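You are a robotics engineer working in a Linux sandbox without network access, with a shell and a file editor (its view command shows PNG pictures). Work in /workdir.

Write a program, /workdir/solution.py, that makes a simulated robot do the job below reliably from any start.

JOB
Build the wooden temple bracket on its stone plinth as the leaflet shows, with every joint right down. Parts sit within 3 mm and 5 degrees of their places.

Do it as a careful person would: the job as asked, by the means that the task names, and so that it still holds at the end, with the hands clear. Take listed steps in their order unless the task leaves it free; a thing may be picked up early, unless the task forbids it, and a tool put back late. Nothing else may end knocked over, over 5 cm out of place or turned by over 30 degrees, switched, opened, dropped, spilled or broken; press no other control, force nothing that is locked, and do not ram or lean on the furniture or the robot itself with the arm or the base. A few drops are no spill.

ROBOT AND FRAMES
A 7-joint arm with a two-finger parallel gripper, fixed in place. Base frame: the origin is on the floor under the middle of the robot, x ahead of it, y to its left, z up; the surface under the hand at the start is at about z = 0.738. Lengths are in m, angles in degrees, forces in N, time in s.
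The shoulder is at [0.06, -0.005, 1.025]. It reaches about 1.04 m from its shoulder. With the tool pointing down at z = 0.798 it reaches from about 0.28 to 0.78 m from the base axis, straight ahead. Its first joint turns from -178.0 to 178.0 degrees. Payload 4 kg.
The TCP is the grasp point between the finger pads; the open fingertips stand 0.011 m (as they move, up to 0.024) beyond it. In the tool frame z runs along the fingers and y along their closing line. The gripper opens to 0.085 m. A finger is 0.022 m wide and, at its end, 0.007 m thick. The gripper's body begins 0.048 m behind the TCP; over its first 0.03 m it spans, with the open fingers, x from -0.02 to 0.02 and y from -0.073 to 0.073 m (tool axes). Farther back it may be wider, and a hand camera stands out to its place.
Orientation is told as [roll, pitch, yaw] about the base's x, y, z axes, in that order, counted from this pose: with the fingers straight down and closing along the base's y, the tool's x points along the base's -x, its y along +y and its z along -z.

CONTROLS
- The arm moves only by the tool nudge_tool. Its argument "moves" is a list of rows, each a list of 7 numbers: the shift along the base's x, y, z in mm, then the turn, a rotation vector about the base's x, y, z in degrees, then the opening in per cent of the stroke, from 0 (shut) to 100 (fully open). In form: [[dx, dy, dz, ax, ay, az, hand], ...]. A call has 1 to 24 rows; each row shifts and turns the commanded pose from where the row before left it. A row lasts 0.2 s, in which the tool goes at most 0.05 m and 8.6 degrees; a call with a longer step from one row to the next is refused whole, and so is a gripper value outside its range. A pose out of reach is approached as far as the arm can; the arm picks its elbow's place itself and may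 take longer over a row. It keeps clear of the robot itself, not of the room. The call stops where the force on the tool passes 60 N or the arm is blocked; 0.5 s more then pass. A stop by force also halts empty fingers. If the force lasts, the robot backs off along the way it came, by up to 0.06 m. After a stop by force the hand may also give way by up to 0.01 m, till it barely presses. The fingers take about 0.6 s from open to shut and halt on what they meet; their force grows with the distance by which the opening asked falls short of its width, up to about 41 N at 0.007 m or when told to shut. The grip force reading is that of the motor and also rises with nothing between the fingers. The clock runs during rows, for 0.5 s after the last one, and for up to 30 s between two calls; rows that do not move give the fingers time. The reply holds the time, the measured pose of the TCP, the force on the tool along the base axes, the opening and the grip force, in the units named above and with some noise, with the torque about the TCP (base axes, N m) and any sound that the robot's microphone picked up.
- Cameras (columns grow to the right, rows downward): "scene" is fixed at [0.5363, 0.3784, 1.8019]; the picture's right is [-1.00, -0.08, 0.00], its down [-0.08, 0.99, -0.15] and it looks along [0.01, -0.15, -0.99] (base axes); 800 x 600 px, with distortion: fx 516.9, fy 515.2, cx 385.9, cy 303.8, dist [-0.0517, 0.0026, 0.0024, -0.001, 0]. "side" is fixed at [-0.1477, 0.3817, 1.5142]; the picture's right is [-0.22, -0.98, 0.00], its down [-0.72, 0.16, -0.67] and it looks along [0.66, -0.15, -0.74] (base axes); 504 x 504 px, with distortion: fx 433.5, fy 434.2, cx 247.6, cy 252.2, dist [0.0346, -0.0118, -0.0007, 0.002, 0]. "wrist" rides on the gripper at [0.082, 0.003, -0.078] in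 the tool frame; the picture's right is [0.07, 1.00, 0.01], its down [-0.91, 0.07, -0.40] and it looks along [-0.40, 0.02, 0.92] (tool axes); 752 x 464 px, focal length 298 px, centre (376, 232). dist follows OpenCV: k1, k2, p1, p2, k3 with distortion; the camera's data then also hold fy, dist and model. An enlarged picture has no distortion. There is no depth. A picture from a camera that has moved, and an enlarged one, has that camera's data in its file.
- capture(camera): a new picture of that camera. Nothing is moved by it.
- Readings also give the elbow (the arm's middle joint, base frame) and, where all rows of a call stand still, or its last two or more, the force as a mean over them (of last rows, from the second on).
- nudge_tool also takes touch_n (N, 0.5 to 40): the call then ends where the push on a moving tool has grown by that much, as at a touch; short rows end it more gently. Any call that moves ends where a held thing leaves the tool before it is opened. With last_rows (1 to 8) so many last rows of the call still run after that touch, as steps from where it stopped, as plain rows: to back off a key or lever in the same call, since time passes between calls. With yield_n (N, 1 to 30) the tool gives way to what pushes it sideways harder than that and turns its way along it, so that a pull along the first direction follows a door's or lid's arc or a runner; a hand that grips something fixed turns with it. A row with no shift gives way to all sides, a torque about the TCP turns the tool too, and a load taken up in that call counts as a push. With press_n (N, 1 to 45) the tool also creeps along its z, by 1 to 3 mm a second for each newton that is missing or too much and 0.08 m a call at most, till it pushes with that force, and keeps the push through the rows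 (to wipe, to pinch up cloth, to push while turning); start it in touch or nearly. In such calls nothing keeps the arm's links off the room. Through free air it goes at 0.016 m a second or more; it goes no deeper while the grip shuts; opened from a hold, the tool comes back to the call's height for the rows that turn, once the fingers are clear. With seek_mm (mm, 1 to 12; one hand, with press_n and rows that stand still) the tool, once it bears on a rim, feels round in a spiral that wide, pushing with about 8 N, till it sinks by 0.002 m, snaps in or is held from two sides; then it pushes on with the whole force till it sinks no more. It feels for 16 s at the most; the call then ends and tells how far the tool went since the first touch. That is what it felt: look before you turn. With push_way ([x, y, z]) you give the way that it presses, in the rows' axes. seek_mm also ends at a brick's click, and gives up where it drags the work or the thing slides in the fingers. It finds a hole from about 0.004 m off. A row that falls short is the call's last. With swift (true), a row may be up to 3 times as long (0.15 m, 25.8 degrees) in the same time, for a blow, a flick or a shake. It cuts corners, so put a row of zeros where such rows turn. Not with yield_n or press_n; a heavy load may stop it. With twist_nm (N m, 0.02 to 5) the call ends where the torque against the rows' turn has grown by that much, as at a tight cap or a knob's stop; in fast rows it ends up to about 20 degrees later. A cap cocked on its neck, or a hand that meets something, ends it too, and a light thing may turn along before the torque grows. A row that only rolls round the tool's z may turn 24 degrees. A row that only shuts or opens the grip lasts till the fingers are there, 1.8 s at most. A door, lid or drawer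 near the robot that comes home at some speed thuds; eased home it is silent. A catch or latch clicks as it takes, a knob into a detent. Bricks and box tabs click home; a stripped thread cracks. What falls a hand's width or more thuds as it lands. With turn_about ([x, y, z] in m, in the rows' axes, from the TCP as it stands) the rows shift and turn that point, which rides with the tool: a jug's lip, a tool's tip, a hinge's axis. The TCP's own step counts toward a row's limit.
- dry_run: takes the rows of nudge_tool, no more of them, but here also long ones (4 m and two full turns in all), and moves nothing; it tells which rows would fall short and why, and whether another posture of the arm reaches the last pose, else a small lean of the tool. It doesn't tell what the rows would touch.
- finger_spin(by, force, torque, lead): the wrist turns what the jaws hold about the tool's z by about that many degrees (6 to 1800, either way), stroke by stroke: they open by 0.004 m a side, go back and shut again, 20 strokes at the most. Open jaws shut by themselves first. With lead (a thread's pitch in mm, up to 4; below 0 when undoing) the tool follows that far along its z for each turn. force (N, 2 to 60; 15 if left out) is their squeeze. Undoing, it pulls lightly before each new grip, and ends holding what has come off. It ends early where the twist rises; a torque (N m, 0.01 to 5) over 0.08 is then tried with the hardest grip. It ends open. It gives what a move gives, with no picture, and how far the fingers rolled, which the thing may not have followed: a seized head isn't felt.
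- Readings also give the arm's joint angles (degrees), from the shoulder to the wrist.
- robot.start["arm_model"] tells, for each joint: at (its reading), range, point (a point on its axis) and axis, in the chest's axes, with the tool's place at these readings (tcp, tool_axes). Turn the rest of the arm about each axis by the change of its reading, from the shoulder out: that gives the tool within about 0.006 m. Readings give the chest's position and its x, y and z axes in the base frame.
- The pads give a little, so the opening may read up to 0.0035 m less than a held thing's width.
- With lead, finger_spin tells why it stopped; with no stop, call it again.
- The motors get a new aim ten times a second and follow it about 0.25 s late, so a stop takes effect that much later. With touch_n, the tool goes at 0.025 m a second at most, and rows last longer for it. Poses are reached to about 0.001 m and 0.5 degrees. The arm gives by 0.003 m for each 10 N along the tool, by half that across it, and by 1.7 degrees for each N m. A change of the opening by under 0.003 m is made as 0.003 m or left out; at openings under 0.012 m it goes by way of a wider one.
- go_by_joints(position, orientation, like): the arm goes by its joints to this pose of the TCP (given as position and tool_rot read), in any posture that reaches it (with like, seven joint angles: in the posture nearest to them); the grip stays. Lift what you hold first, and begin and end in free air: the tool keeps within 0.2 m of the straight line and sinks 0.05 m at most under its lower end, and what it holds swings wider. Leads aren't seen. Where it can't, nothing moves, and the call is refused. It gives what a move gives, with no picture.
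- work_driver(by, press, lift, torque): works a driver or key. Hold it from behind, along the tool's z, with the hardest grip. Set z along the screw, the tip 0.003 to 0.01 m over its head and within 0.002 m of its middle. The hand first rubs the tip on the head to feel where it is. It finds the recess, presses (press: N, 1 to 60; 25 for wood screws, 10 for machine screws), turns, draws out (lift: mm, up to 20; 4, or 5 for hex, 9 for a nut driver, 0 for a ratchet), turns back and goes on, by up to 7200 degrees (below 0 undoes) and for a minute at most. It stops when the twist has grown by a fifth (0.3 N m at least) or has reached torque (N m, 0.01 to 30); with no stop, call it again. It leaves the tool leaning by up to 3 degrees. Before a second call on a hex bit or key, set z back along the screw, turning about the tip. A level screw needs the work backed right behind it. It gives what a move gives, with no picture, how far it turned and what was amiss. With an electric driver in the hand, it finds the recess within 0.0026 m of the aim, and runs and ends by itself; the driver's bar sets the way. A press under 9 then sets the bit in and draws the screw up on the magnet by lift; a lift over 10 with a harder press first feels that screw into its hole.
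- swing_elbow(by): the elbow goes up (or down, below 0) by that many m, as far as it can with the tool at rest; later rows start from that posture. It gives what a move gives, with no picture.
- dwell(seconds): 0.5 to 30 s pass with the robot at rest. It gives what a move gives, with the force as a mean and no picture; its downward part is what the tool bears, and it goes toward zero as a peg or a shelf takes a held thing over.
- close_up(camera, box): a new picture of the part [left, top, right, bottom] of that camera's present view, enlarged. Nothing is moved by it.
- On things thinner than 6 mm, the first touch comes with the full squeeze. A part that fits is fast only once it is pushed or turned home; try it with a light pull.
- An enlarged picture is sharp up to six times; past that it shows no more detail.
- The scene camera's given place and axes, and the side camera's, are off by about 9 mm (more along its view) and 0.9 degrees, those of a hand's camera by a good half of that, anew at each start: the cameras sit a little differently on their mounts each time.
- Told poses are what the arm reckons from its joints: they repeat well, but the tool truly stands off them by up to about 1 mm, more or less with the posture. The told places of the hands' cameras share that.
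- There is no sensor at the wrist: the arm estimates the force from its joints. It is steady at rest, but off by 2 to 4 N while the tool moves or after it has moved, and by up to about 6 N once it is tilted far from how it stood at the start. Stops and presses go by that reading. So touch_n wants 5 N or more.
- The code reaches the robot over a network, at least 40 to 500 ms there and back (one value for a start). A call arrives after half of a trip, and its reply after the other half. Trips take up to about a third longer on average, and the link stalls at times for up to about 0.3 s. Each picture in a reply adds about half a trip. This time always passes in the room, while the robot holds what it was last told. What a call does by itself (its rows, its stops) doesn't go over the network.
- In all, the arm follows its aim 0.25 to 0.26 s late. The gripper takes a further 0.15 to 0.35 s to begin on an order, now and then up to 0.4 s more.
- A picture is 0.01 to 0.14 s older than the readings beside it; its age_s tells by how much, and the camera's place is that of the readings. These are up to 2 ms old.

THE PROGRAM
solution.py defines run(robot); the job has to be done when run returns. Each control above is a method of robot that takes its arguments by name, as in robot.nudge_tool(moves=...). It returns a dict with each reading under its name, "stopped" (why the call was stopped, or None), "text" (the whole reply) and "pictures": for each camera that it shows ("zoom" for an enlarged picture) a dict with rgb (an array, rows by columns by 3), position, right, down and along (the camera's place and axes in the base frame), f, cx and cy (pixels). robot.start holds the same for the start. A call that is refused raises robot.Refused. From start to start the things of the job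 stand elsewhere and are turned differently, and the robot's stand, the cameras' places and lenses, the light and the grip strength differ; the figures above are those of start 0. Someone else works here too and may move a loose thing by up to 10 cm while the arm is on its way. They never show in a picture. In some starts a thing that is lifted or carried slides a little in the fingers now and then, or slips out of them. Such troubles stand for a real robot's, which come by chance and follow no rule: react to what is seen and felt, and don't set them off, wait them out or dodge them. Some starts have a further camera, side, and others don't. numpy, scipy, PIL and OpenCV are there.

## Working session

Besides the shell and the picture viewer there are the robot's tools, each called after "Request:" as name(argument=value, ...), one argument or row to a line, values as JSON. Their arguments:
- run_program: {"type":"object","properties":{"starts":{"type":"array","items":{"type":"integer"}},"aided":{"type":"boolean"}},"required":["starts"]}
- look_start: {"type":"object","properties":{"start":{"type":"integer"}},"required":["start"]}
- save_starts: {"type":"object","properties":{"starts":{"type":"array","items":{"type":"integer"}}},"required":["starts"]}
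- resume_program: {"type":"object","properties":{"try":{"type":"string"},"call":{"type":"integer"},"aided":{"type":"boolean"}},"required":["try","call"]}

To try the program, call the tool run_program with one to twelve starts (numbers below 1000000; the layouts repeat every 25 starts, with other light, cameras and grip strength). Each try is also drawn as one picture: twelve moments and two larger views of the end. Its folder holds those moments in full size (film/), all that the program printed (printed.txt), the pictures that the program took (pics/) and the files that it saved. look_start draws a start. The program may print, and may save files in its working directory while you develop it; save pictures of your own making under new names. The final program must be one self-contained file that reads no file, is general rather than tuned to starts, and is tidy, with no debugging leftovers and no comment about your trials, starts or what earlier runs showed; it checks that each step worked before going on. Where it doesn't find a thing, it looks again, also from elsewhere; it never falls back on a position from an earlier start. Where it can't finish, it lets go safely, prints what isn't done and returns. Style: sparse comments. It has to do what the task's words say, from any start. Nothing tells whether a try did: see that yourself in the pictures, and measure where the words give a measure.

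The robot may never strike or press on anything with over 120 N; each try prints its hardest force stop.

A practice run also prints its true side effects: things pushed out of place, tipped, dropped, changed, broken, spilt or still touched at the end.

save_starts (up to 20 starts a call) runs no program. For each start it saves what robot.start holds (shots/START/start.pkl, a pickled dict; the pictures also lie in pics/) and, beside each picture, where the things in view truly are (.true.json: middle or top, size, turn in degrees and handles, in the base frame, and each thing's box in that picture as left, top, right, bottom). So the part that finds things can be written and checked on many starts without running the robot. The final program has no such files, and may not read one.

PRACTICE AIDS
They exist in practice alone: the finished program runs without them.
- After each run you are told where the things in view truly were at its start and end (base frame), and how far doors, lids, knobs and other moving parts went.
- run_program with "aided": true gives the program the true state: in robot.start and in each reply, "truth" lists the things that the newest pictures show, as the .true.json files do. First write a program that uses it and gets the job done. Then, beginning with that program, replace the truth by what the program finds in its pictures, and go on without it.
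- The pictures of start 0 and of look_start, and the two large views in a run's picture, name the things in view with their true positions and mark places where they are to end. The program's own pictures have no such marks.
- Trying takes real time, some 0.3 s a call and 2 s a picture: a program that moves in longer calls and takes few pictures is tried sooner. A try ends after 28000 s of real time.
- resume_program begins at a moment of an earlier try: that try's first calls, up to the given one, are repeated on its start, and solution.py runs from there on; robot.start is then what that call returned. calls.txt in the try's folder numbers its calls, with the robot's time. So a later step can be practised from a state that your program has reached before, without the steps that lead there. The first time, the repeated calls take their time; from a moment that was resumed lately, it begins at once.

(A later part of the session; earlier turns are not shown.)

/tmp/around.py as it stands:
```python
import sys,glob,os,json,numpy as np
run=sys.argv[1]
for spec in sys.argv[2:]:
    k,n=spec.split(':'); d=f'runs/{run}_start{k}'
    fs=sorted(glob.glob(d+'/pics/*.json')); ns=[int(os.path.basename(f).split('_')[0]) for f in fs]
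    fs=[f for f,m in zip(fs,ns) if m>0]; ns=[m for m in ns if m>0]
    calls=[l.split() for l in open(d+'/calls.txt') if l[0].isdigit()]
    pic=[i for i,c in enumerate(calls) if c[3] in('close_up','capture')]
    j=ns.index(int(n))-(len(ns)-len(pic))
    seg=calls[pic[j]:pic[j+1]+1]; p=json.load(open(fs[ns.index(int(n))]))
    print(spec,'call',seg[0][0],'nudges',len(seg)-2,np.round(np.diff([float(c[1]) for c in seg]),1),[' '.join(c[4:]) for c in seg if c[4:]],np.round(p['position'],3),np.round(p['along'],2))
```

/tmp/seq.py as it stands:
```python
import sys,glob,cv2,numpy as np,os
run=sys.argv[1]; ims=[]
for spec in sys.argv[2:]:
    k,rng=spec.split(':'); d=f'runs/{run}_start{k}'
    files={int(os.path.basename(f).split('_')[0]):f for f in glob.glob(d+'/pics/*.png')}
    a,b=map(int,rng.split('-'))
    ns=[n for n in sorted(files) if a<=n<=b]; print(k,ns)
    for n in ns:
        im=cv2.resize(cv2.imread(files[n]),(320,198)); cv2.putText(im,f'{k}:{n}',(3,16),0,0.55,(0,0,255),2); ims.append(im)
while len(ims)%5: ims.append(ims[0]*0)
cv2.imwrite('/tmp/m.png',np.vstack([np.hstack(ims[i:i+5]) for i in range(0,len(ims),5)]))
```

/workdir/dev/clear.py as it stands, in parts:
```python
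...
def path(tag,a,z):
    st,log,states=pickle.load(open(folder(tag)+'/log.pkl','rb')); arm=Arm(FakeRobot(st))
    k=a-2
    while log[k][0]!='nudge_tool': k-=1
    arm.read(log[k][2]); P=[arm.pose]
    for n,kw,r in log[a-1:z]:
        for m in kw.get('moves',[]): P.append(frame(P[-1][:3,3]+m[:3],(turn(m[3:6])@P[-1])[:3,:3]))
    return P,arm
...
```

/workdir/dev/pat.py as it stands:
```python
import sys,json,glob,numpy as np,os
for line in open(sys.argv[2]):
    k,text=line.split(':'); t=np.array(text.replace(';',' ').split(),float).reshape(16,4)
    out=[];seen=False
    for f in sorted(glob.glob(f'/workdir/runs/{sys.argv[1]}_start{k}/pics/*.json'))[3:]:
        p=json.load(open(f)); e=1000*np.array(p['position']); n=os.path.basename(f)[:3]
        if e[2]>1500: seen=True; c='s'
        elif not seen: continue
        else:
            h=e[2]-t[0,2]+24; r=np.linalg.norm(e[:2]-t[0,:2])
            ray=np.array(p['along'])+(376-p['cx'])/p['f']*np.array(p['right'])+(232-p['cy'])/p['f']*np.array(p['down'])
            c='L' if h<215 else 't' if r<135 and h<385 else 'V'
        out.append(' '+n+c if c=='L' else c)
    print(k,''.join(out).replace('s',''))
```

Request:
run_program(
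  starts=[139,140,141,142,143,144,145,146,147,148,149,162],
)

```text
start 139: the program ran to its end; ended at 862 s after 438 calls; force stops 0; side effects: none; picture: runs/058_start139/film.png
truly, at the start (base frame, m): stone plinth middle [0.512, 0.301, 0.761], turned -37.0 degrees; round column middle [0.807, 0.269, 0.768], turned -134.0 degrees; large cross block middle [0.664, 0.121, 0.752], turned 174.0 degrees; short blue arm middle [0.277, 0.333, 0.752], turned 49.0 degrees; short green arm middle [0.135, 0.419, 0.752], turned -84.0 degrees; grooved block middle [0.561, 0.125, 0.746], turned -62.0 degrees; grooved block middle [0.695, -0.069, 0.746], turned -41.0 degrees; grooved block middle [0.831, 0.331, 0.746], turned -125.0 degrees; grooved block middle [0.566, 0.018, 0.746], turned 130.0 degrees; small cross block middle [0.797, 0.016, 0.746], turned -28.0 degrees; long blue arm middle [0.283, 0.528, 0.752], turned -134.0 degrees; long green arm middle [0.443, 0.214, 0.752], turned -45.0 degrees; grooved block middle [0.749, 0.048, 0.746], turned -176.0 degrees; grooved block middle [0.656, 0.351, 0.746], turned 4.0 degrees; grooved block middle [0.617, 0.245, 0.746], turned -61.0 degrees; grooved block middle [0.721, 0.194, 0.746], turned 83.0 degrees
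truly, at the end (base frame, m): stone plinth middle [0.512, 0.301, 0.761], turned -37.0 degrees; round column middle [0.512, 0.301, 0.804], turned -127.0 degrees; large cross block middle [0.512, 0.301, 0.842], turned 53.0 degrees; short blue arm middle [0.512, 0.301, 0.861], turned 143.0 degrees; short green arm middle [0.512, 0.301, 0.861], turned 53.0 degrees; grooved block middle [0.539, 0.338, 0.881], turned 53.0 degrees; grooved block middle [0.461, 0.232, 0.919], turned 144.0 degrees; grooved block middle [0.444, 0.355, 0.919], turned -127.0 degrees; grooved block middle [0.581, 0.249, 0.919], turned -128.0 degrees; small cross block middle [0.512, 0.302, 0.881], turned 53.0 degrees; long blue arm middle [0.513, 0.302, 0.899], turned -37.0 degrees; long green arm middle [0.513, 0.302, 0.899], turned 53.0 degrees; grooved block middle [0.564, 0.371, 0.919], turned 143.0 degrees; grooved block middle [0.477, 0.329, 0.881], turned -37.0 degrees; grooved block middle [0.548, 0.274, 0.881], turned 143.0 degrees; grooved block middle [0.485, 0.265, 0.881], turned 53.0 degrees

start 140: the program ran to its end; ended at 942 s after 520 calls; force stops 0; side effects: none; picture: runs/058_start140/film.png
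truly, at the start (base frame, m): stone plinth middle [0.481, 0.308, 0.761], turned -31.0 degrees; round column middle [0.675, 0.181, 0.768], turned -147.0 degrees; large cross block middle [0.587, 0.378, 0.752], turned 84.0 degrees; short blue arm middle [0.4, 0.179, 0.752], turned 133.0 degrees; short green arm middle [0.196, 0.353, 0.752], turned -34.0 degrees; grooved block middle [0.782, 0.349, 0.748], turned 95.0 degrees; grooved block middle [0.813, 0.242, 0.748], turned -86.0 degrees; grooved block middle [0.732, 0.173, 0.748], turned 148.0 degrees; grooved block middle [0.566, 0.45, 0.748], turned 47.0 degrees; small cross block middle [0.704, 0.076, 0.748], turned -17.0 degrees; long blue arm middle [0.409, 0.386, 0.752], turned -135.0 degrees; long green arm middle [0.194, 0.57, 0.752], turned 57.0 degrees; grooved block middle [0.683, -0.027, 0.748], turned 61.0 degrees; grooved block middle [0.518, 0.094, 0.748], turned 161.0 degrees; grooved block middle [0.599, 0.286, 0.748], turned -175.0 degrees; grooved block middle [0.53, 0.195, 0.748], turned -58.0 degrees
truly, at the end (base frame, m): stone plinth middle [0.481, 0.308, 0.761], turned -31.0 degrees; round column middle [0.481, 0.309, 0.801], turned 149.0 degrees; large cross block middle [0.481, 0.309, 0.837], turned -31.0 degrees; short blue arm middle [0.481, 0.308, 0.854], turned -31.0 degrees; short green arm middle [0.481, 0.308, 0.854], turned 59.0 degrees; grooved block middle [0.412, 0.35, 0.908], turned -121.0 degrees; grooved block middle [0.522, 0.377, 0.908], turned -31.0 degrees; grooved block middle [0.55, 0.267, 0.908], turned 59.0 degrees; grooved block middle [0.502, 0.344, 0.873], turned 59.0 degrees; small cross block middle [0.481, 0.308, 0.873], turned 59.0 degrees; long blue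 arm middle [0.481, 0.308, 0.889], turned 149.0 degrees; long green arm middle [0.481, 0.308, 0.889], turned 59.0 degrees; grooved block middle [0.44, 0.239, 0.908], turned -31.0 degrees; grooved block middle [0.459, 0.272, 0.873], turned -121.0 degrees; grooved block middle [0.517, 0.287, 0.873], turned 149.0 degrees; grooved block middle [0.444, 0.33, 0.873], turned -31.0 degrees

start 141: the program ran to its end; ended at 867 s after 444 calls; force stops 0; side effects: none; picture: runs/058_start141/film.png
truly, at the start (base frame, m): stone plinth middle [0.609, 0.301, 0.762], turned -48.0 degrees; round column middle [0.868, -0.045, 0.769], turned 31.0 degrees; large cross block middle [0.672, 0.129, 0.752], turned -66.0 degrees; short blue arm middle [0.246, 0.302, 0.752], turned -64.0 degrees; short green arm middle [0.345, 0.182, 0.752], turned 151.0 degrees; grooved block middle [0.513, 0.12, 0.747], turned 169.0 degrees; grooved block middle [0.598, 0.083, 0.747], turned 38.0 degrees; grooved block middle [0.767, -0.053, 0.747], turned 91.0 degrees; grooved block middle [0.668, 0.031, 0.747], turned 128.0 degrees; small cross block middle [0.535, 0.168, 0.747], turned 82.0 degrees; long blue arm middle [0.283, 0.435, 0.752], turned -146.0 degrees; long green arm middle [0.441, 0.362, 0.752], turned 43.0 degrees; grooved block middle [0.683, -0.095, 0.747], turned 62.0 degrees; grooved block middle [0.439, 0.113, 0.747], turned -98.0 degrees; grooved block middle [0.732, 0.205, 0.747], turned -80.0 degrees; grooved block middle [0.757, 0.131, 0.747], turned 23.0 degrees
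truly, at the end (base frame, m): stone plinth middle [0.609, 0.301, 0.762], turned -48.0 degrees; round column middle [0.61, 0.301, 0.805], turned 42.0 degrees; large cross block middle [0.61, 0.301, 0.843], turned -138.0 degrees; short blue arm middle [0.61, 0.302, 0.862], turned 132.0 degrees; short green arm middle [0.611, 0.302, 0.862], turned -138.0 degrees; grooved block middle [0.58, 0.336, 0.882], turned -48.0 degrees; grooved block middle [0.644, 0.333, 0.882], turned -137.0 degrees; grooved block middle [0.675, 0.361, 0.92], turned 132.0 degrees; grooved block middle [0.553, 0.366, 0.92], turned -138.0 degrees; small cross block middle [0.611, 0.302, 0.882], turned 43.0 degrees; long blue arm middle [0.611, 0.302, 0.9], turned -48.0 degrees; long green arm middle [0.611, 0.302, 0.9], turned 43.0 degrees; grooved block middle [0.547, 0.244, 0.92], turned -47.0 degrees; grooved block middle [0.669, 0.238, 0.92], turned 42.0 degrees; grooved block middle [0.641, 0.268, 0.882], turned -48.0 degrees; grooved block middle [0.577, 0.271, 0.882], turned 42.0 degrees

start 142: the program ran to its end; ended at 685 s after 417 calls; force stops 0; side effects: none; picture: runs/058_start142/film.png
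truly, at the start (base frame, m): stone plinth middle [0.5, 0.333, 0.771], turned -107.0 degrees; round column middle [0.723, 0.118, 0.778], turned -166.0 degrees; large cross block middle [0.765, 0.062, 0.761], turned -155.0 degrees; short blue arm middle [0.348, 0.241, 0.761], turned -80.0 degrees; short green arm middle [0.106, 0.453, 0.761], turned -15.0 degrees; grooved block middle [0.602, 0.204, 0.756], turned -5.0 degrees; grooved block middle [0.511, 0.106, 0.756], turned -149.0 degrees; grooved block middle [0.655, 0.242, 0.756], turned 59.0 degrees; grooved block middle [0.438, 0.137, 0.756], turned -67.0 degrees; small cross block middle [0.506, 0.034, 0.756], turned 53.0 degrees; long blue arm middle [0.283, 0.52, 0.761], turned -129.0 degrees; long green arm middle [0.246, 0.585, 0.761], turned 38.0 degrees; grooved block middle [0.567, 0.021, 0.756], turned 0.0 degrees; grooved block middle [0.646, 0.008, 0.756], turned 130.0 degrees; grooved block middle [0.642, -0.077, 0.756], turned 116.0 degrees; grooved block middle [0.517, 0.193, 0.756], turned 134.0 degrees
truly, at the end (base frame, m): stone plinth middle [0.5, 0.333, 0.771], turned -107.0 degrees; round column middle [0.501, 0.333, 0.813], turned 163.0 degrees; large cross block middle [0.501, 0.333, 0.851], turned -17.0 degrees; short blue arm middle [0.501, 0.333, 0.87], turned 73.0 degrees; short green arm middle [0.501, 0.333, 0.87], turned -17.0 degrees; grooved block middle [0.514, 0.376, 0.89], turned 73.0 degrees; grooved block middle [0.476, 0.252, 0.927], turned 163.0 degrees; grooved block middle [0.544, 0.32, 0.89], turned 163.0 degrees; grooved block middle [0.458, 0.346, 0.889], turned -17.0 degrees; small cross block middle [0.501, 0.333, 0.889], turned -17.0 degrees; long blue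 arm middle [0.501, 0.334, 0.907], turned 73.0 degrees; long green arm middle [0.501, 0.334, 0.907], turned -17.0 degrees; grooved block middle [0.526, 0.416, 0.927], turned -17.0 degrees; grooved block middle [0.583, 0.309, 0.927], turned -107.0 degrees; grooved block middle [0.419, 0.358, 0.927], turned 73.0 degrees; grooved block middle [0.488, 0.29, 0.89], turned -107.0 degrees

start 143: the program ran to its end; ended at 663 s after 416 calls; force stops 0; side effects: none; picture: runs/058_start143/film.png
truly, at the start (base frame, m): stone plinth middle [0.51, 0.261, 0.772], turned 139.0 degrees; round column middle [0.614, 0.338, 0.778], turned -165.0 degrees; large cross block middle [0.682, 0.296, 0.763], turned 3.0 degrees; short blue arm middle [0.377, 0.143, 0.763], turned -38.0 degrees; short green arm middle [0.412, 0.185, 0.763], turned -36.0 degrees; grooved block middle [0.499, 0.1, 0.759], turned -160.0 degrees; grooved block middle [0.596, 0.047, 0.759], turned 127.0 degrees; grooved block middle [0.675, -0.052, 0.759], turned -20.0 degrees; grooved block middle [0.775, -0.057, 0.759], turned -133.0 degrees; small cross block middle [0.738, 0.143, 0.759], turned 178.0 degrees; long blue arm middle [0.232, 0.425, 0.763], turned 132.0 degrees; long green arm middle [0.447, 0.405, 0.763], turned 44.0 degrees; grooved block middle [0.777, 0.082, 0.759], turned -84.0 degrees; grooved block middle [0.653, 0.167, 0.759], turned -37.0 degrees; grooved block middle [0.678, 0.113, 0.759], turned -127.0 degrees; grooved block middle [0.685, -0.15, 0.759], turned -126.0 degrees
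truly, at the end (base frame, m): stone plinth middle [0.51, 0.261, 0.772], turned 139.0 degrees; round column middle [0.509, 0.261, 0.81], turned 139.0 degrees; large cross block middle [0.51, 0.261, 0.844], turned 50.0 degrees; short blue arm middle [0.51, 0.261, 0.861], turned -40.0 degrees; short green arm middle [0.51, 0.261, 0.861], turned 50.0 degrees; grooved block middle [0.479, 0.286, 0.879], turned 140.0 degrees; grooved block middle [0.536, 0.292, 0.879], turned -130.0 degrees; grooved block middle [0.569, 0.211, 0.912], turned 50.0 degrees; grooved block middle [0.46, 0.202, 0.912], turned -41.0 degrees; small cross block middle [0.51, 0.261, 0.879], turned -130.0 degrees; long blue arm middle [0.51, 0.261, 0.895], turned 140.0 degrees; long green arm middle [0.51, 0.261, 0.895], turned 50.0 degrees; grooved block middle [0.451, 0.31, 0.912], turned -131.0 degrees; grooved block middle [0.541, 0.235, 0.879], turned -40.0 degrees; grooved block middle [0.484, 0.23, 0.879], turned 49.0 degrees; grooved block middle [0.56, 0.32, 0.912], turned -40.0 degrees

start 144: the program ran to its end; ended at 728 s after 429 calls; force stops 0; side effects: none; picture: runs/058_start144/film.png
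truly, at the start (base frame, m): stone plinth middle [0.55, 0.025, 0.757], turned -89.0 degrees; round column middle [0.591, -0.353, 0.765], turned -96.0 degrees; large cross block middle [0.407, -0.285, 0.748], turned 126.0 degrees; short blue arm middle [0.394, 0.01, 0.748], turned 116.0 degrees; short green arm middle [0.383, 0.253, 0.748], turned -88.0 degrees; grooved block middle [0.768, -0.249, 0.742], turned 7.0 degrees; grooved block middle [0.561, -0.154, 0.742], turned 162.0 degrees; grooved block middle [0.377, -0.181, 0.742], turned 68.0 degrees; grooved block middle [0.717, -0.142, 0.742], turned -72.0 degrees; small cross block middle [0.374, -0.086, 0.742], turned 25.0 degrees; long blue arm middle [0.514, 0.127, 0.748], turned 1.0 degrees; long green arm middle [0.534, 0.407, 0.748], turned -10.0 degrees; grooved block middle [0.481, -0.082, 0.742], turned 18.0 degrees; grooved block middle [0.653, -0.159, 0.742], turned -43.0 degrees; grooved block middle [0.507, -0.258, 0.742], turned 88.0 degrees; grooved block middle [0.378, -0.367, 0.742], turned -24.0 degrees
truly, at the end (base frame, m): stone plinth middle [0.55, 0.025, 0.757], turned -89.0 degrees; round column middle [0.551, 0.025, 0.801], turned -179.0 degrees; large cross block middle [0.55, 0.025, 0.839], turned 1.0 degrees; short blue arm middle [0.55, 0.025, 0.858], turned -88.0 degrees; short green arm middle [0.55, 0.025, 0.858], turned 1.0 degrees; grooved block middle [0.636, 0.028, 0.916], turned 91.0 degrees; grooved block middle [0.549, 0.071, 0.878], turned -88.0 degrees; grooved block middle [0.552, -0.061, 0.916], turned -179.0 degrees; grooved block middle [0.505, 0.024, 0.878], turned 1.0 degrees; small cross block middle [0.55, 0.025, 0.878], turned -89.0 degrees; long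 blue arm middle [0.55, 0.026, 0.896], turned 91.0 degrees; long green arm middle [0.55, 0.026, 0.896], turned 1.0 degrees; grooved block middle [0.551, -0.02, 0.878], turned 91.0 degrees; grooved block middle [0.596, 0.027, 0.878], turned 1.0 degrees; grooved block middle [0.548, 0.113, 0.916], turned -179.0 degrees; grooved block middle [0.463, 0.024, 0.916], turned 92.0 degrees

start 145: the program ran to its end; ended at 1050 s after 502 calls; force stops 0; side effects: none; picture: runs/058_start145/film.png
truly, at the start (base frame, m): stone plinth middle [0.52, 0.234, 0.769], turned -54.0 degrees; round column middle [0.664, 0.235, 0.776], turned 114.0 degrees; large cross block middle [0.706, 0.025, 0.76], turned 99.0 degrees; short blue arm middle [0.619, 0.349, 0.76], turned -60.0 degrees; short green arm middle [0.146, 0.415, 0.76], turned 112.0 degrees; grooved block middle [0.644, -0.037, 0.754], turned -34.0 degrees; grooved block middle [0.587, -0.078, 0.754], turned -1.0 degrees; grooved block middle [0.552, 0.101, 0.754], turned 15.0 degrees; grooved block middle [0.403, 0.183, 0.754], turned 155.0 degrees; small cross block middle [0.412, 0.084, 0.754], turned -109.0 degrees; long blue arm middle [0.447, 0.317, 0.76], turned -146.0 degrees; long green arm middle [0.262, 0.588, 0.76], turned -136.0 degrees; grooved block middle [0.454, 0.047, 0.754], turned -7.0 degrees; grooved block middle [0.754, 0.157, 0.754], turned -81.0 degrees; grooved block middle [0.543, 0.02, 0.754], turned 7.0 degrees; grooved block middle [0.695, 0.091, 0.754], turned -41.0 degrees
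truly, at the end (base frame, m): stone plinth middle [0.52, 0.234, 0.769], turned -54.0 degrees; round column middle [0.521, 0.234, 0.812], turned 36.0 degrees; large cross block middle [0.521, 0.234, 0.849], turned 35.0 degrees; short blue arm middle [0.521, 0.234, 0.868], turned -55.0 degrees; short green arm middle [0.521, 0.234, 0.868], turned -145.0 degrees; grooved block middle [0.59, 0.283, 0.925], turned 126.0 degrees; grooved block middle [0.451, 0.185, 0.925], turned -54.0 degrees; grooved block middle [0.495, 0.271, 0.887], turned -55.0 degrees; grooved block middle [0.546, 0.197, 0.887], turned -55.0 degrees; small cross block middle [0.521, 0.234, 0.887], turned 125.0 degrees; long blue arm middle [0.521, 0.234, 0.905], turned 125.0 degrees; long green arm middle [0.521, 0.234, 0.905], turned 35.0 degrees; grooved block middle [0.558, 0.26, 0.887], turned -144.0 degrees; grooved block middle [0.472, 0.305, 0.925], turned -144.0 degrees; grooved block middle [0.484, 0.208, 0.887], turned 35.0 degrees; grooved block middle [0.57, 0.164, 0.925], turned 36.0 degrees

start 146: the program ran to its end; ended at 697 s after 420 calls; force stops 0; side effects: none; picture: runs/058_start146/film.png
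truly, at the start (base frame, m): stone plinth middle [0.536, 0.284, 0.759], turned -55.0 degrees; round column middle [0.758, -0.01, 0.765], turned -169.0 degrees; large cross block middle [0.675, 0.219, 0.75], turned 165.0 degrees; short blue arm middle [0.343, 0.277, 0.75], turned -9.0 degrees; short green arm middle [0.164, 0.41, 0.75], turned 149.0 degrees; grooved block middle [0.356, 0.345, 0.746], turned -111.0 degrees; grooved block middle [0.599, 0.057, 0.746], turned -130.0 degrees; grooved block middle [0.675, 0.034, 0.746], turned -73.0 degrees; grooved block middle [0.723, 0.311, 0.746], turned 116.0 degrees; small cross block middle [0.403, 0.181, 0.746], turned 58.0 degrees; long blue arm middle [0.438, 0.474, 0.75], turned 49.0 degrees; long green arm middle [0.295, 0.562, 0.75], turned 53.0 degrees; grooved block middle [0.511, 0.157, 0.746], turned 54.0 degrees; grooved block middle [0.579, 0.182, 0.746], turned -33.0 degrees; grooved block middle [0.826, 0.245, 0.746], turned 137.0 degrees; grooved block middle [0.699, 0.361, 0.746], turned 84.0 degrees
truly, at the end (base frame, m): stone plinth middle [0.536, 0.284, 0.759], turned -55.0 degrees; round column middle [0.537, 0.285, 0.797], turned -145.0 degrees; large cross block middle [0.537, 0.285, 0.83], turned -145.0 degrees; short blue arm middle [0.537, 0.285, 0.846], turned 125.0 degrees; short green arm middle [0.537, 0.285, 0.846], turned -145.0 degrees; grooved block middle [0.58, 0.223, 0.897], turned 35.0 degrees; grooved block middle [0.493, 0.347, 0.897], turned 35.0 degrees; grooved block middle [0.598, 0.329, 0.897], turned 124.0 degrees; grooved block middle [0.504, 0.262, 0.864], turned 36.0 degrees; small cross block middle [0.537, 0.285, 0.864], turned -55.0 degrees; long blue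 arm middle [0.536, 0.285, 0.879], turned -55.0 degrees; long green arm middle [0.537, 0.285, 0.879], turned 36.0 degrees; grooved block middle [0.514, 0.317, 0.864], turned -55.0 degrees; grooved block middle [0.56, 0.252, 0.864], turned 125.0 degrees; grooved block middle [0.475, 0.241, 0.897], turned 124.0 degrees; grooved block middle [0.569, 0.308, 0.864], turned 36.0 degrees

start 147: the program ran to its end; ended at 1026 s after 493 calls; force stops 0; side effects: none; picture: runs/058_start147/film.png
truly, at the start (base frame, m): stone plinth middle [0.405, 0.269, 0.77], turned -96.0 degrees; round column middle [0.478, 0.108, 0.777], turned -68.0 degrees; large cross block middle [0.661, 0.262, 0.762], turned -62.0 degrees; short blue arm middle [0.145, 0.459, 0.762], turned -33.0 degrees; short green arm middle [0.234, 0.357, 0.762], turned -96.0 degrees; grooved block middle [0.567, 0.302, 0.757], turned 150.0 degrees; grooved block middle [0.773, 0.242, 0.757], turned -32.0 degrees; grooved block middle [0.669, 0.133, 0.757], turned 171.0 degrees; grooved block middle [0.48, 0.437, 0.757], turned -80.0 degrees; small cross block middle [0.622, 0.186, 0.757], turned 7.0 degrees; long blue arm middle [0.405, 0.496, 0.762], turned 61.0 degrees; long green arm middle [0.236, 0.614, 0.762], turned -140.0 degrees; grooved block middle [0.74, 0.142, 0.757], turned 119.0 degrees; grooved block middle [0.611, 0.058, 0.757], turned 148.0 degrees; grooved block middle [0.54, 0.12, 0.757], turned -120.0 degrees; grooved block middle [0.576, 0.0, 0.757], turned 29.0 degrees
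truly, at the end (base frame, m): stone plinth middle [0.405, 0.269, 0.77], turned -96.0 degrees; round column middle [0.405, 0.269, 0.81], turned 175.0 degrees; large cross block middle [0.406, 0.27, 0.845], turned 175.0 degrees; short blue arm middle [0.405, 0.27, 0.862], turned 85.0 degrees; short green arm middle [0.405, 0.27, 0.862], turned -5.0 degrees; grooved block middle [0.401, 0.228, 0.88], turned -95.0 degrees; grooved block middle [0.325, 0.276, 0.915], turned -96.0 degrees; grooved block middle [0.398, 0.19, 0.915], turned 174.0 degrees; grooved block middle [0.409, 0.311, 0.88], turned 85.0 degrees; small cross block middle [0.405, 0.269, 0.88], turned -95.0 degrees; long blue arm middle [0.405, 0.269, 0.897], turned 85.0 degrees; long green arm middle [0.404, 0.269, 0.897], turned -5.0 degrees; grooved block middle [0.483, 0.262, 0.915], turned 84.0 degrees; grooved block middle [0.363, 0.273, 0.88], turned 175.0 degrees; grooved block middle [0.446, 0.266, 0.88], turned -5.0 degrees; grooved block middle [0.412, 0.348, 0.915], turned -5.0 degrees

start 148: the program ran to its end; ended at 708 s after 439 calls; force stops 0; side effects: none; picture: runs/058_start148/film.png
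truly, at the start (base frame, m): stone plinth middle [0.508, 0.311, 0.767], turned 44.0 degrees; round column middle [0.627, 0.073, 0.774], turned -44.0 degrees; large cross block middle [0.834, 0.241, 0.759], turned -139.0 degrees; short blue arm middle [0.279, 0.331, 0.759], turned -16.0 degrees; short green arm middle [0.167, 0.398, 0.759], turned -54.0 degrees; grooved block middle [0.493, 0.135, 0.754], turned 159.0 degrees; grooved block middle [0.601, 0.114, 0.754], turned -136.0 degrees; grooved block middle [0.383, 0.231, 0.754], turned 11.0 degrees; grooved block middle [0.516, 0.188, 0.754], turned -138.0 degrees; small cross block middle [0.662, -0.012, 0.754], turned -26.0 degrees; long blue arm middle [0.277, 0.622, 0.759], turned -128.0 degrees; long green arm middle [0.436, 0.397, 0.759], turned 54.0 degrees; grooved block middle [0.859, 0.104, 0.754], turned 13.0 degrees; grooved block middle [0.758, 0.128, 0.754], turned 176.0 degrees; grooved block middle [0.752, 0.303, 0.754], turned -145.0 degrees; grooved block middle [0.732, -0.011, 0.754], turned 118.0 degrees
truly, at the end (base frame, m): stone plinth middle [0.508, 0.311, 0.767], turned 44.0 degrees; round column middle [0.507, 0.311, 0.806], turned -136.0 degrees; large cross block middle [0.507, 0.311, 0.839], turned 134.0 degrees; short blue arm middle [0.507, 0.311, 0.856], turned 44.0 degrees; short green arm middle [0.507, 0.311, 0.856], turned -46.0 degrees; grooved block middle [0.48, 0.34, 0.874], turned 134.0 degrees; grooved block middle [0.535, 0.282, 0.874], turned -46.0 degrees; grooved block middle [0.478, 0.283, 0.874], turned -136.0 degrees; grooved block middle [0.537, 0.339, 0.874], turned 44.0 degrees; small cross block middle [0.507, 0.311, 0.874], turned -136.0 degrees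; long blue arm middle [0.507, 0.311, 0.889], turned -136.0 degrees; long green arm middle [0.507, 0.311, 0.889], turned -46.0 degrees; grooved block middle [0.561, 0.256, 0.907], turned 44.0 degrees; grooved block middle [0.452, 0.258, 0.907], turned 134.0 degrees; grooved block middle [0.563, 0.364, 0.907], turned 134.0 degrees; grooved block middle [0.454, 0.366, 0.907], turned -136.0 degrees

start 149: the program ran to its end; ended at 776 s after 412 calls; force stops 0; side effects: none; picture: runs/058_start149/film.png
truly, at the start (base frame, m): stone plinth middle [0.501, 0.373, 0.77], turned -128.0 degrees; round column middle [0.464, 0.213, 0.778], turned 61.0 degrees; large cross block middle [0.736, 0.108, 0.761], turned -109.0 degrees; short blue arm middle [0.3, 0.376, 0.761], turned -48.0 degrees; short green arm middle [0.119, 0.492, 0.761], turned 140.0 degrees; grooved block middle [0.736, 0.264, 0.755], turned -160.0 degrees; grooved block middle [0.652, 0.224, 0.755], turned 129.0 degrees; grooved block middle [0.667, 0.462, 0.755], turned -159.0 degrees; grooved block middle [0.615, 0.126, 0.755], turned 122.0 degrees; small cross block middle [0.816, 0.202, 0.755], turned 71.0 degrees; long blue arm middle [0.372, 0.553, 0.761], turned 51.0 degrees; long green arm middle [0.42, 0.469, 0.761], turned -154.0 degrees; grooved block middle [0.628, 0.062, 0.755], turned -110.0 degrees; grooved block middle [0.613, 0.285, 0.755], turned 175.0 degrees; grooved block middle [0.6, 0.51, 0.755], turned 135.0 degrees; grooved block middle [0.758, 0.336, 0.755], turned -24.0 degrees
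truly, at the end (base frame, m): stone plinth middle [0.501, 0.373, 0.77], turned -128.0 degrees; round column middle [0.501, 0.373, 0.815], turned -38.0 degrees; large cross block middle [0.501, 0.373, 0.854], turned -38.0 degrees; short blue arm middle [0.502, 0.373, 0.873], turned 52.0 degrees; short green arm middle [0.502, 0.373, 0.873], turned 142.0 degrees; grooved block middle [0.447, 0.304, 0.933], turned 141.0 degrees; grooved block middle [0.465, 0.402, 0.894], turned 142.0 degrees; grooved block middle [0.538, 0.345, 0.894], turned 142.0 degrees; grooved block middle [0.572, 0.318, 0.933], turned -129.0 degrees; small cross block middle [0.502, 0.373, 0.894], turned 142.0 degrees; long blue arm middle [0.502, 0.373, 0.912], turned 51.0 degrees; long green arm middle [0.502, 0.373, 0.912], turned -38.0 degrees; grooved block middle [0.433, 0.428, 0.933], turned 51.0 degrees; grooved block middle [0.473, 0.337, 0.894], turned -128.0 degrees; grooved block middle [0.531, 0.409, 0.894], turned 51.0 degrees; grooved block middle [0.558, 0.443, 0.933], turned -38.0 degrees

start 162: the program ran to its end; ended at 785 s after 439 calls; force stops 0; side effects: none; picture: runs/058_start162/film.png
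truly, at the start (base frame, m): stone plinth middle [0.569, 0.363, 0.769], turned 151.0 degrees; round column middle [0.639, 0.474, 0.776], turned -14.0 degrees; large cross block middle [0.766, 0.369, 0.759], turned -136.0 degrees; short blue arm middle [0.142, 0.564, 0.759], turned -62.0 degrees; short green arm middle [0.247, 0.437, 0.759], turned 114.0 degrees; grooved block middle [0.502, 0.205, 0.754], turned 150.0 degrees; grooved block middle [0.618, 0.149, 0.754], turned 18.0 degrees; grooved block middle [0.645, 0.233, 0.754], turned 71.0 degrees; grooved block middle [0.727, 0.237, 0.754], turned -7.0 degrees; small cross block middle [0.451, 0.405, 0.754], turned 34.0 degrees; long blue arm middle [0.225, 0.562, 0.759], turned -51.0 degrees; long green arm middle [0.411, 0.494, 0.759], turned 45.0 degrees; grooved block middle [0.566, 0.12, 0.754], turned -39.0 degrees; grooved block middle [0.492, 0.496, 0.754], turned -4.0 degrees; grooved block middle [0.815, 0.285, 0.754], turned 141.0 degrees; grooved block middle [0.645, 0.03, 0.754], turned -93.0 degrees
truly, at the end (base frame, m): stone plinth middle [0.569, 0.363, 0.769], turned 151.0 degrees; round column middle [0.569, 0.363, 0.812], turned -28.0 degrees; large cross block middle [0.569, 0.363, 0.85], turned -119.0 degrees; short blue arm middle [0.569, 0.363, 0.869], turned -28.0 degrees; short green arm middle [0.569, 0.363, 0.869], turned -118.0 degrees; grooved block middle [0.547, 0.323, 0.889], turned -118.0 degrees; grooved block middle [0.493, 0.403, 0.927], turned 62.0 degrees; grooved block middle [0.528, 0.384, 0.889], turned 152.0 degrees; grooved block middle [0.59, 0.403, 0.889], turned 62.0 degrees; small cross block middle [0.569, 0.363, 0.889], turned 152.0 degrees; long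 blue arm middle [0.569, 0.363, 0.907], turned 152.0 degrees; long green arm middle [0.569, 0.362, 0.907], turned -118.0 degrees; grooved block middle [0.645, 0.322, 0.927], turned 62.0 degrees; grooved block middle [0.609, 0.342, 0.889], turned -28.0 degrees; grooved block middle [0.528, 0.286, 0.927], turned 151.0 degrees; grooved block middle [0.609, 0.439, 0.927], turned -28.0 degrees
```

```bash
cd /workdir && cat > /tmp/t058.txt <<'E'
139: 512 301 761 -37; 512 301 804 -127; 512 301 842 53; 512 301 861 143; 512 301 861 53; 539 338 881 53; 461 232 919 144; 444 355 919 -127; 581 249 919 -128; 512 302 881 53; 513 302 899 -37; 513 302 899 53; 564 371 919 143; 477 329 881 -37; 548 274 881 143; 485 265 881 53
140: 481 308 761 -31; 481 309 801 149; 481 309 837 -31; 481 308 854 -31; 481 308 854 59; 412 350 908 -121; 522 377 908 -31; 550 267 908 59; 502 344 873 59; 481 308 873 59; 481 308 889 149; 481 308 889 59; 440 239 908 -31; 459 272 873 -121; 517 287 873 149; 444 330 873 -31
141: 609 301 762 -48; 610 301 805 42; 610 301 843 -138; 610 302 862 132; 611 302 862 -138; 580 336 882 -48; 644 333 882 -137; 675 361 920 132; 553 366 920 -138; 611 302 882 43; 611 302 900 -48; 611 302 900 43; 547 244 920 -47; 669 238 920 42; 641 268 882 -48; 577 271 882 42
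142: 500 333 771 -107; 501 333 813 163; 501 333 851 -17; 501 333 870 73; 501 333 870 -17; 514 376 890 73; 476 252 927 163; 544 320 890 163; 458 346 889 -17; 501 333 889 -17; 501 334 907 73; 501 334 907 -17; 526 416 927 -17; 583 309 927 -107; 419 358 927 73; 488 290 890 -107
143: 510 261 772 139; 509 261 810 139; 510 261 844 50; 510 261 861 -40; 510 261 861 50; 479 286 879 140; 536 292 879 -130; 569 211 912 50; 460 202 912 -41; 510 261 879 -130; 510 261 895 140; 510 261 895 50; 451 310 912 -131; 541 235 879 -40; 484 230 879 49; 560 320 912 -40
144: 550 25 757 -89; 551 25 801 -179; 550 25 839 1; 550 25 858 -88; 550 25 858 1; 636 28 916 91; 549 71 878 -88; 552 -61 916 -179; 505 24 878 1; 550 25 878 -89; 550 26 896 91; 550 26 896 1; 551 -20 878 91; 596 27 878 1; 548 113 916 -179; 463 24 916 92
145: 520 234 769 -54; 521 234 812 36; 521 234 849 35; 521 234 868 -55; 521 234 868 -145; 590 283 925 126; 451 185 925 -54; 495 271 887 -55; 546 197 887 -55; 521 234 887 125; 521 234 905 125; 521 234 905 35; 558 260 887 -144; 472 305 925 -144; 484 208 887 35; 570 164 925 36
146: 536 284 759 -55; 537 285 797 -145; 537 285 830 -145; 537 285 846 125; 537 285 846 -145; 580 223 897 35; 493 347 897 35; 598 329 897 124; 504 262 864 36; 537 285 864 -55; 536 285 879 -55; 537 285 879 36; 514 317 864 -55; 560 252 864 125; 475 241 897 124; 569 308 864 36
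147: 405 269 770 -96; 405 269 810 175; 406 270 845 175; 405 270 862 85; 405 270 862 -5; 401 228 880 -95; 325 276 915 -96; 398 190 915 174; 409 311 880 85; 405 269 880 -95; 405 269 897 85; 404 269 897 -5; 483 262 915 84; 363 273 880 175; 446 266 880 -5; 412 348 915 -5
148: 508 311 767 44; 507 311 806 -136; 507 311 839 134; 507 311 856 44; 507 311 856 -46; 480 340 874 134; 535 282 874 -46; 478 283 874 -136; 537 339 874 44; 507 311 874 -136; 507 311 889 -136; 507 311 889 -46; 561 256 907 44; 452 258 907 134; 563 364 907 134; 454 366 907 -136
149: 501 373 770 -128; 501 373 815 -38; 501 373 854 -38; 502 373 873 52; 502 373 873 142; 447 304 933 141; 465 402 894 142; 538 345 894 142; 572 318 933 -129; 502 373 894 142; 502 373 912 51; 502 373 912 -38; 433 428 933 51; 473 337 894 -128; 531 409 894 51; 558 443 933 -38
162: 569 363 769 151; 569 363 812 -28; 569 363 850 -119; 569 363 869 -28; 569 363 869 -118; 547 323 889 -118; 493 403 927 62; 528 384 889 152; 590 403 889 62; 569 363 889 152; 569 363 907 152; 569 362 907 -118; 645 322 927 62; 609 342 889 -28; 528 286 927 151; 609 439 927 -28
E
cat runs/058_*/printed.txt | wc -c; python dev/meas2.py 058 /tmp/t058.txt; python dev/pat.py 058 /tmp/t058.txt | sed 's/ [0-9]*Ltttt\b//g; s/ [0-9]*LVVVV\b//g'
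python - <<'E'
import glob,cv2,numpy as np,os
ims=[]
for d in sorted(glob.glob('/workdir/runs/058_*')):
    fs=sorted(glob.glob(d+'/pics/*.png'),key=lambda f:int(os.path.basename(f).split('_')[0]))
    for f in (fs[-3],fs[-1]):
        im=cv2.resize(cv2.imread(f),(390,240)); cv2.putText(im,d[-3:],(3,18),0,0.7,(0,0,255),2); ims.append(im)
cv2.imwrite('/tmp/ends.png',np.vstack([np.hstack(ims[i:i+4]) for i in range(0,24,4)]))
E
```

```text
0
start139 yaw -37.31 s 1.056/1.057 truth 1.8 | pictures: top blocks 1.7 beams 1.1 shift truth [0.5 0.8] pics [0.1 0.7]
start140 yaw -30.86 s 0.980/0.981 truth 0.8 | pictures: top blocks 0.7 beams 0.9 shift truth [ 0.  -0.1] pics [-0.5 -0. ]
start141 yaw -47.62 s 1.055/1.059 truth 2.4 | pictures: top blocks 1.3 beams 1.5 shift truth [1.7 1.2] pics [0.9 0.4]
start142 yaw -106.86 s 1.045/1.044 truth 1.3 | pictures: top blocks 1.3 beams 1.3 shift truth [0.7 0.8] pics [0.  0.9]
start143 yaw 139.11 s 0.941/0.943 truth 1.6 | pictures: top blocks 1.2 beams 1.0 shift truth [ 0.3 -0.2] pics [ 0.2 -0.2]
start144 yaw -88.94 s 1.058/1.058 truth 1.8 | pictures: top blocks 1.2 beams 1.3 shift truth [-0.5  1. ] pics [-0.3  0.6]
start145 yaw -53.96 s 1.042/1.041 truth 2.7 | pictures: top blocks 2.0 beams 0.8 shift truth [0.5 0.2] pics [0.4 0.1]
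start146 yaw -55.21 s 0.923/0.929 truth 1.6 | pictures: top blocks 1.5 beams 1.4 shift truth [0.2 0.7] pics [-0.4  0.3]
start147 yaw -95.52 s 0.967/0.961 truth 1.4 | pictures: top blocks 1.3 beams 1.8 shift truth [-0.5  0. ] pics [-0.1 -0.3]
start148 yaw 43.79 s 0.936/0.934 truth 0.7 | pictures: top blocks 0.8 beams 1.0 shift truth [-0.2  0. ] pics [ 0.4 -0.5]
start149 yaw -128.17 s 1.083/1.081 truth 2.1 | pictures: top blocks 1.4 beams 1.8 shift truth [1.5 0.2] pics [0.9 0.4]
start162 yaw 151.53 s 1.053/1.053 truth 1.3 | pictures: top blocks 2.0 beams 1.4 shift truth [-0.2 -0.5] pics [-0.5 -1. ]
139  073L 083L 090L 092L 096L 100Ltt 118Lt 432LttttVVV 459LttttVVV
140  065L 072L 077L 080Lt 087Ltt 100Lt 364LVVtVVVVVt 414Lttttt 437LtttttttVVVVVVVVVtVtt 506LVVV 539LttttVVV
141  070L 077L 088Ltt 101Lt 270Lttttt 432LttttVVV 462LttttVVV
142  068L 076L 079L 082L 085L 089Ltt 106Lt 403LttttVVV 434LttttVVV
143 VtV 075L 084L 087L 090L 093L 097Ltt 110Lt 403LttttVVV 431LttttVVV
144 VtVtVtV 083L 091L 097L 100L 103L 107Ltt 119Lt 412LVVVVVVV 444LttttVVV
145  071L 078L 085L 088L 091L 095LVtVVVV 123L 126L 129L 132LVtVVVV 153L 155L 159L 162Ltt 174Lt 335Lttttt 360LVttt 474LttttVVV 503LVVVVVV 526LttttVVV
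146  069L 077L 080L 083L 086L 090Ltt 103Lt 405LttttVVV 434LttttVVV
147  068L 077L 081L 084Lt 091Ltt 108Lt 260LVVVVVt 449LttttVVV 477LttttVVVtVVVtVVV
148  068L 077L 080L 083Lt 404LttttVVV 436LttttVVVtVVV
149  070L 078L 081L 084Lt 091Ltt 104Lt 402LttttVVV 431LttttVVV
162 Vtt 079L 087L 090L 093L 096L 338LtVVV 353L 356L 430LttttVVV 458LttttVVV
```

View /tmp/ends.png

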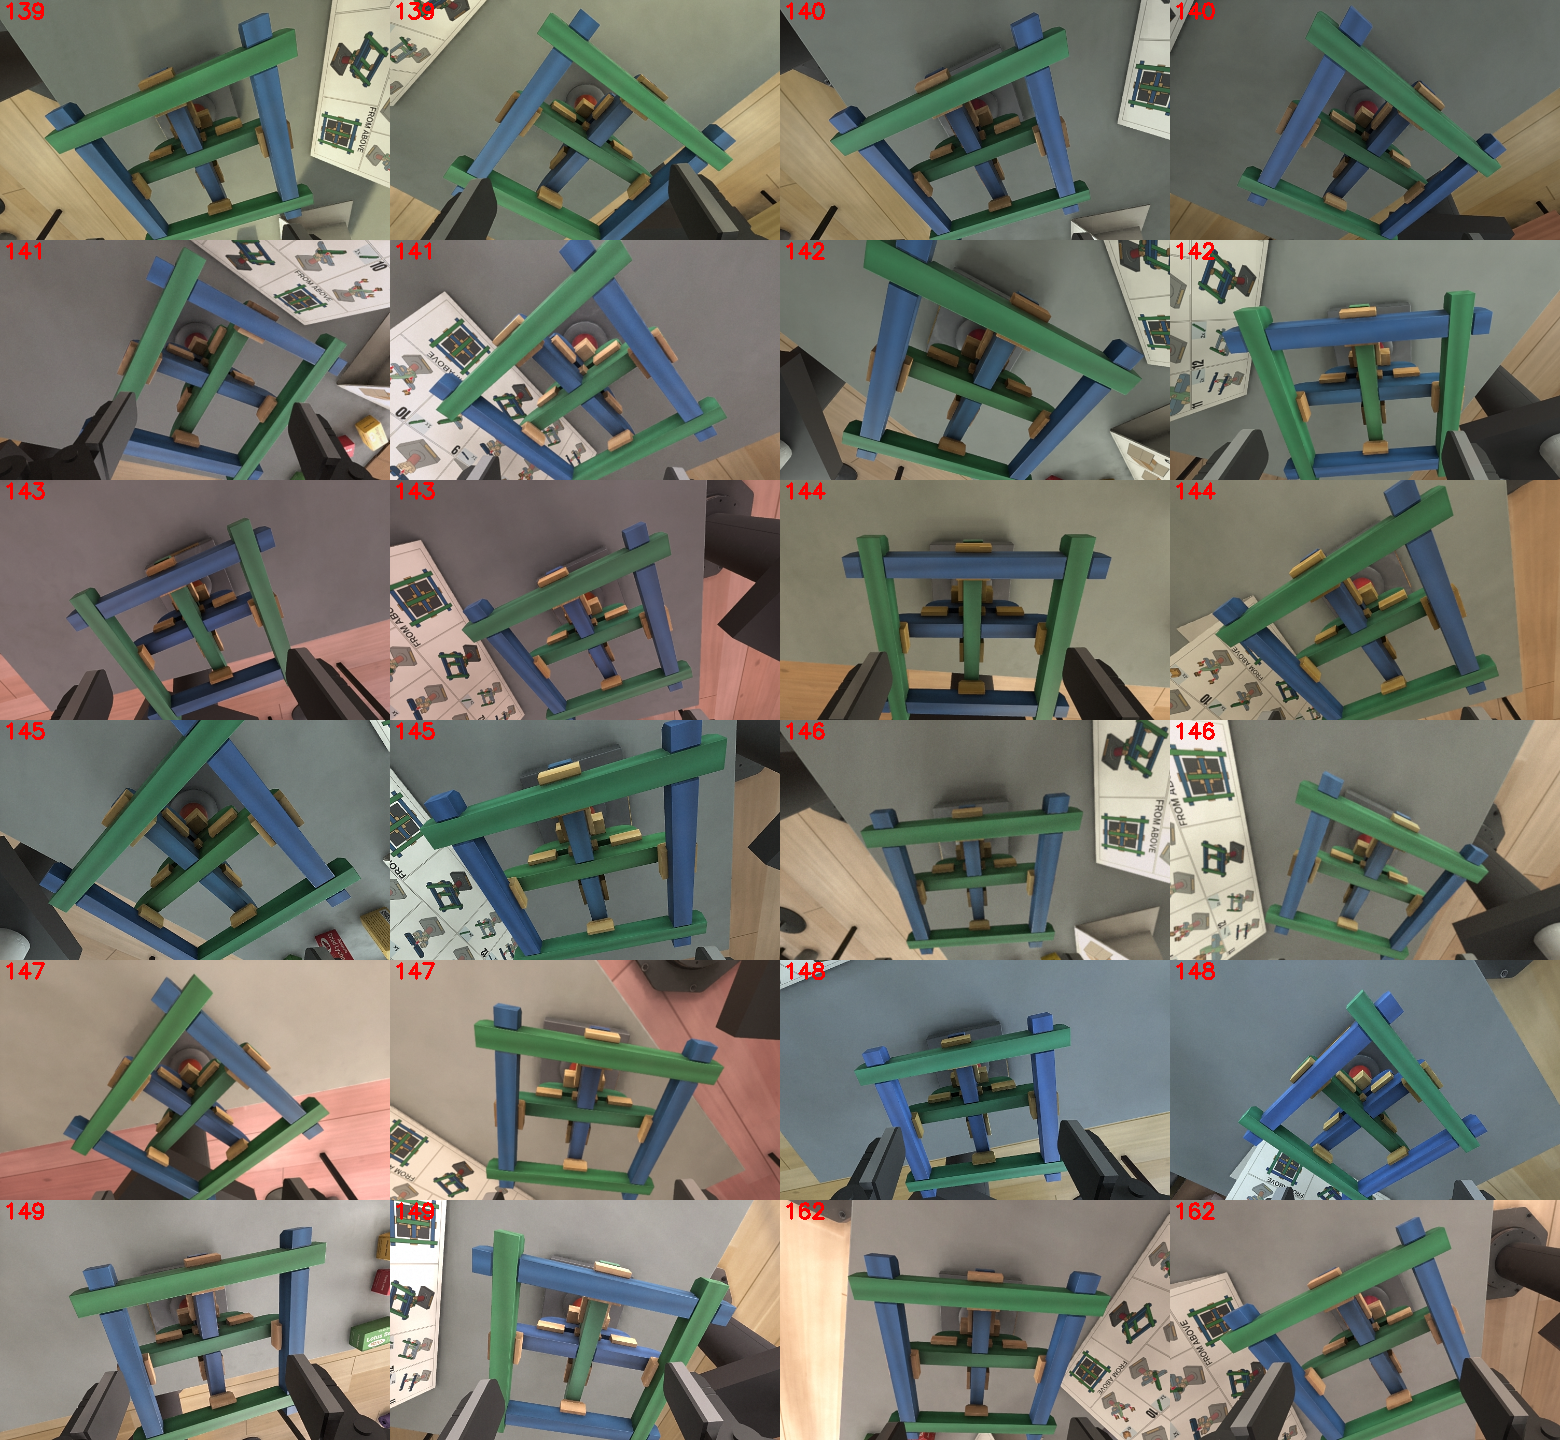

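```bash
cd /workdir && python /tmp/around.py 058 140:364 145:95 145:132 145:503 147:260 144:412 162:338 145:360; python /tmp/seq.py 058 140:364-375 140:437-520; cp /tmp/m.png /tmp/m1.png; python /tmp/seq.py 058 145:95-110 145:132-146 145:503-518 147:260-272 141:270-292 145:335-358; cmp solution.py /tmp/final_058.py && cmp solution.py runs/058_start162/solution.py && echo final
```

```text
140:364 call 326 nudges 7 [1.3 1.6 1.4 1.5 1.4 1.3 2.8 0.2] [] [0.446 0.547 0.905] [-0.15 -0.21 -0.97]
145:95 call 79 nudges 8 [1.6 2.5 2.1 1.3 2.6 1.7 1.2 3.  0.4] [] [0.695 0.081 0.916] [-0.02 -0.25 -0.97]
145:132 call 109 nudges 3 [1.3 1.2 2.9 0.4] [] [0.678 0.098 0.916] [-0.25  0.   -0.97]
145:503 call 455 nudges 7 [1.7 2.1 1.9 1.8 0.8 1.5 5.5 0.3] [] [0.227 0.486 0.91 ] [ 0.24  0.05 -0.97]
147:260 call 225 nudges 8 [2.  1.3 2.1 2.  1.6 1.8 1.3 3.3 0.4] [] [0.416 0.518 0.919] [-0.12 -0.12 -0.99]
144:412 call 373 nudges 6 [1.3 1.8 1.4 1.  5.9 2.2 0.1] [] [0.437 0.189 0.876] [ 0.41 -0.08 -0.91]
162:338 call 300 nudges 3 [1.1 1.7 5.  0.2] [] [0.828 0.303 0.92 ] [ 0.11  0.06 -0.99]
145:360 call 319 nudges 5 [1.6 2.1 1.7 1.2 4.2 0.4] [] [0.66  0.048 0.908] [ 0.21  0.14 -0.97]
140 [364, 372, 374]
140 [437, 445, 449, 452, 455, 458, 462, 465, 468, 470, 473, 476, 478, 482, 484, 486, 489, 491, 493, 497, 499, 506, 513, 515, 518, 520]
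145 [95, 106, 108]
145 [132, 136, 138, 142, 144]
145 [503, 511, 513, 516, 518]
147 [260, 269, 271]
141 [270, 278, 281, 285, 287, 290]
145 [335, 343, 346, 349, 353, 356]
final
```

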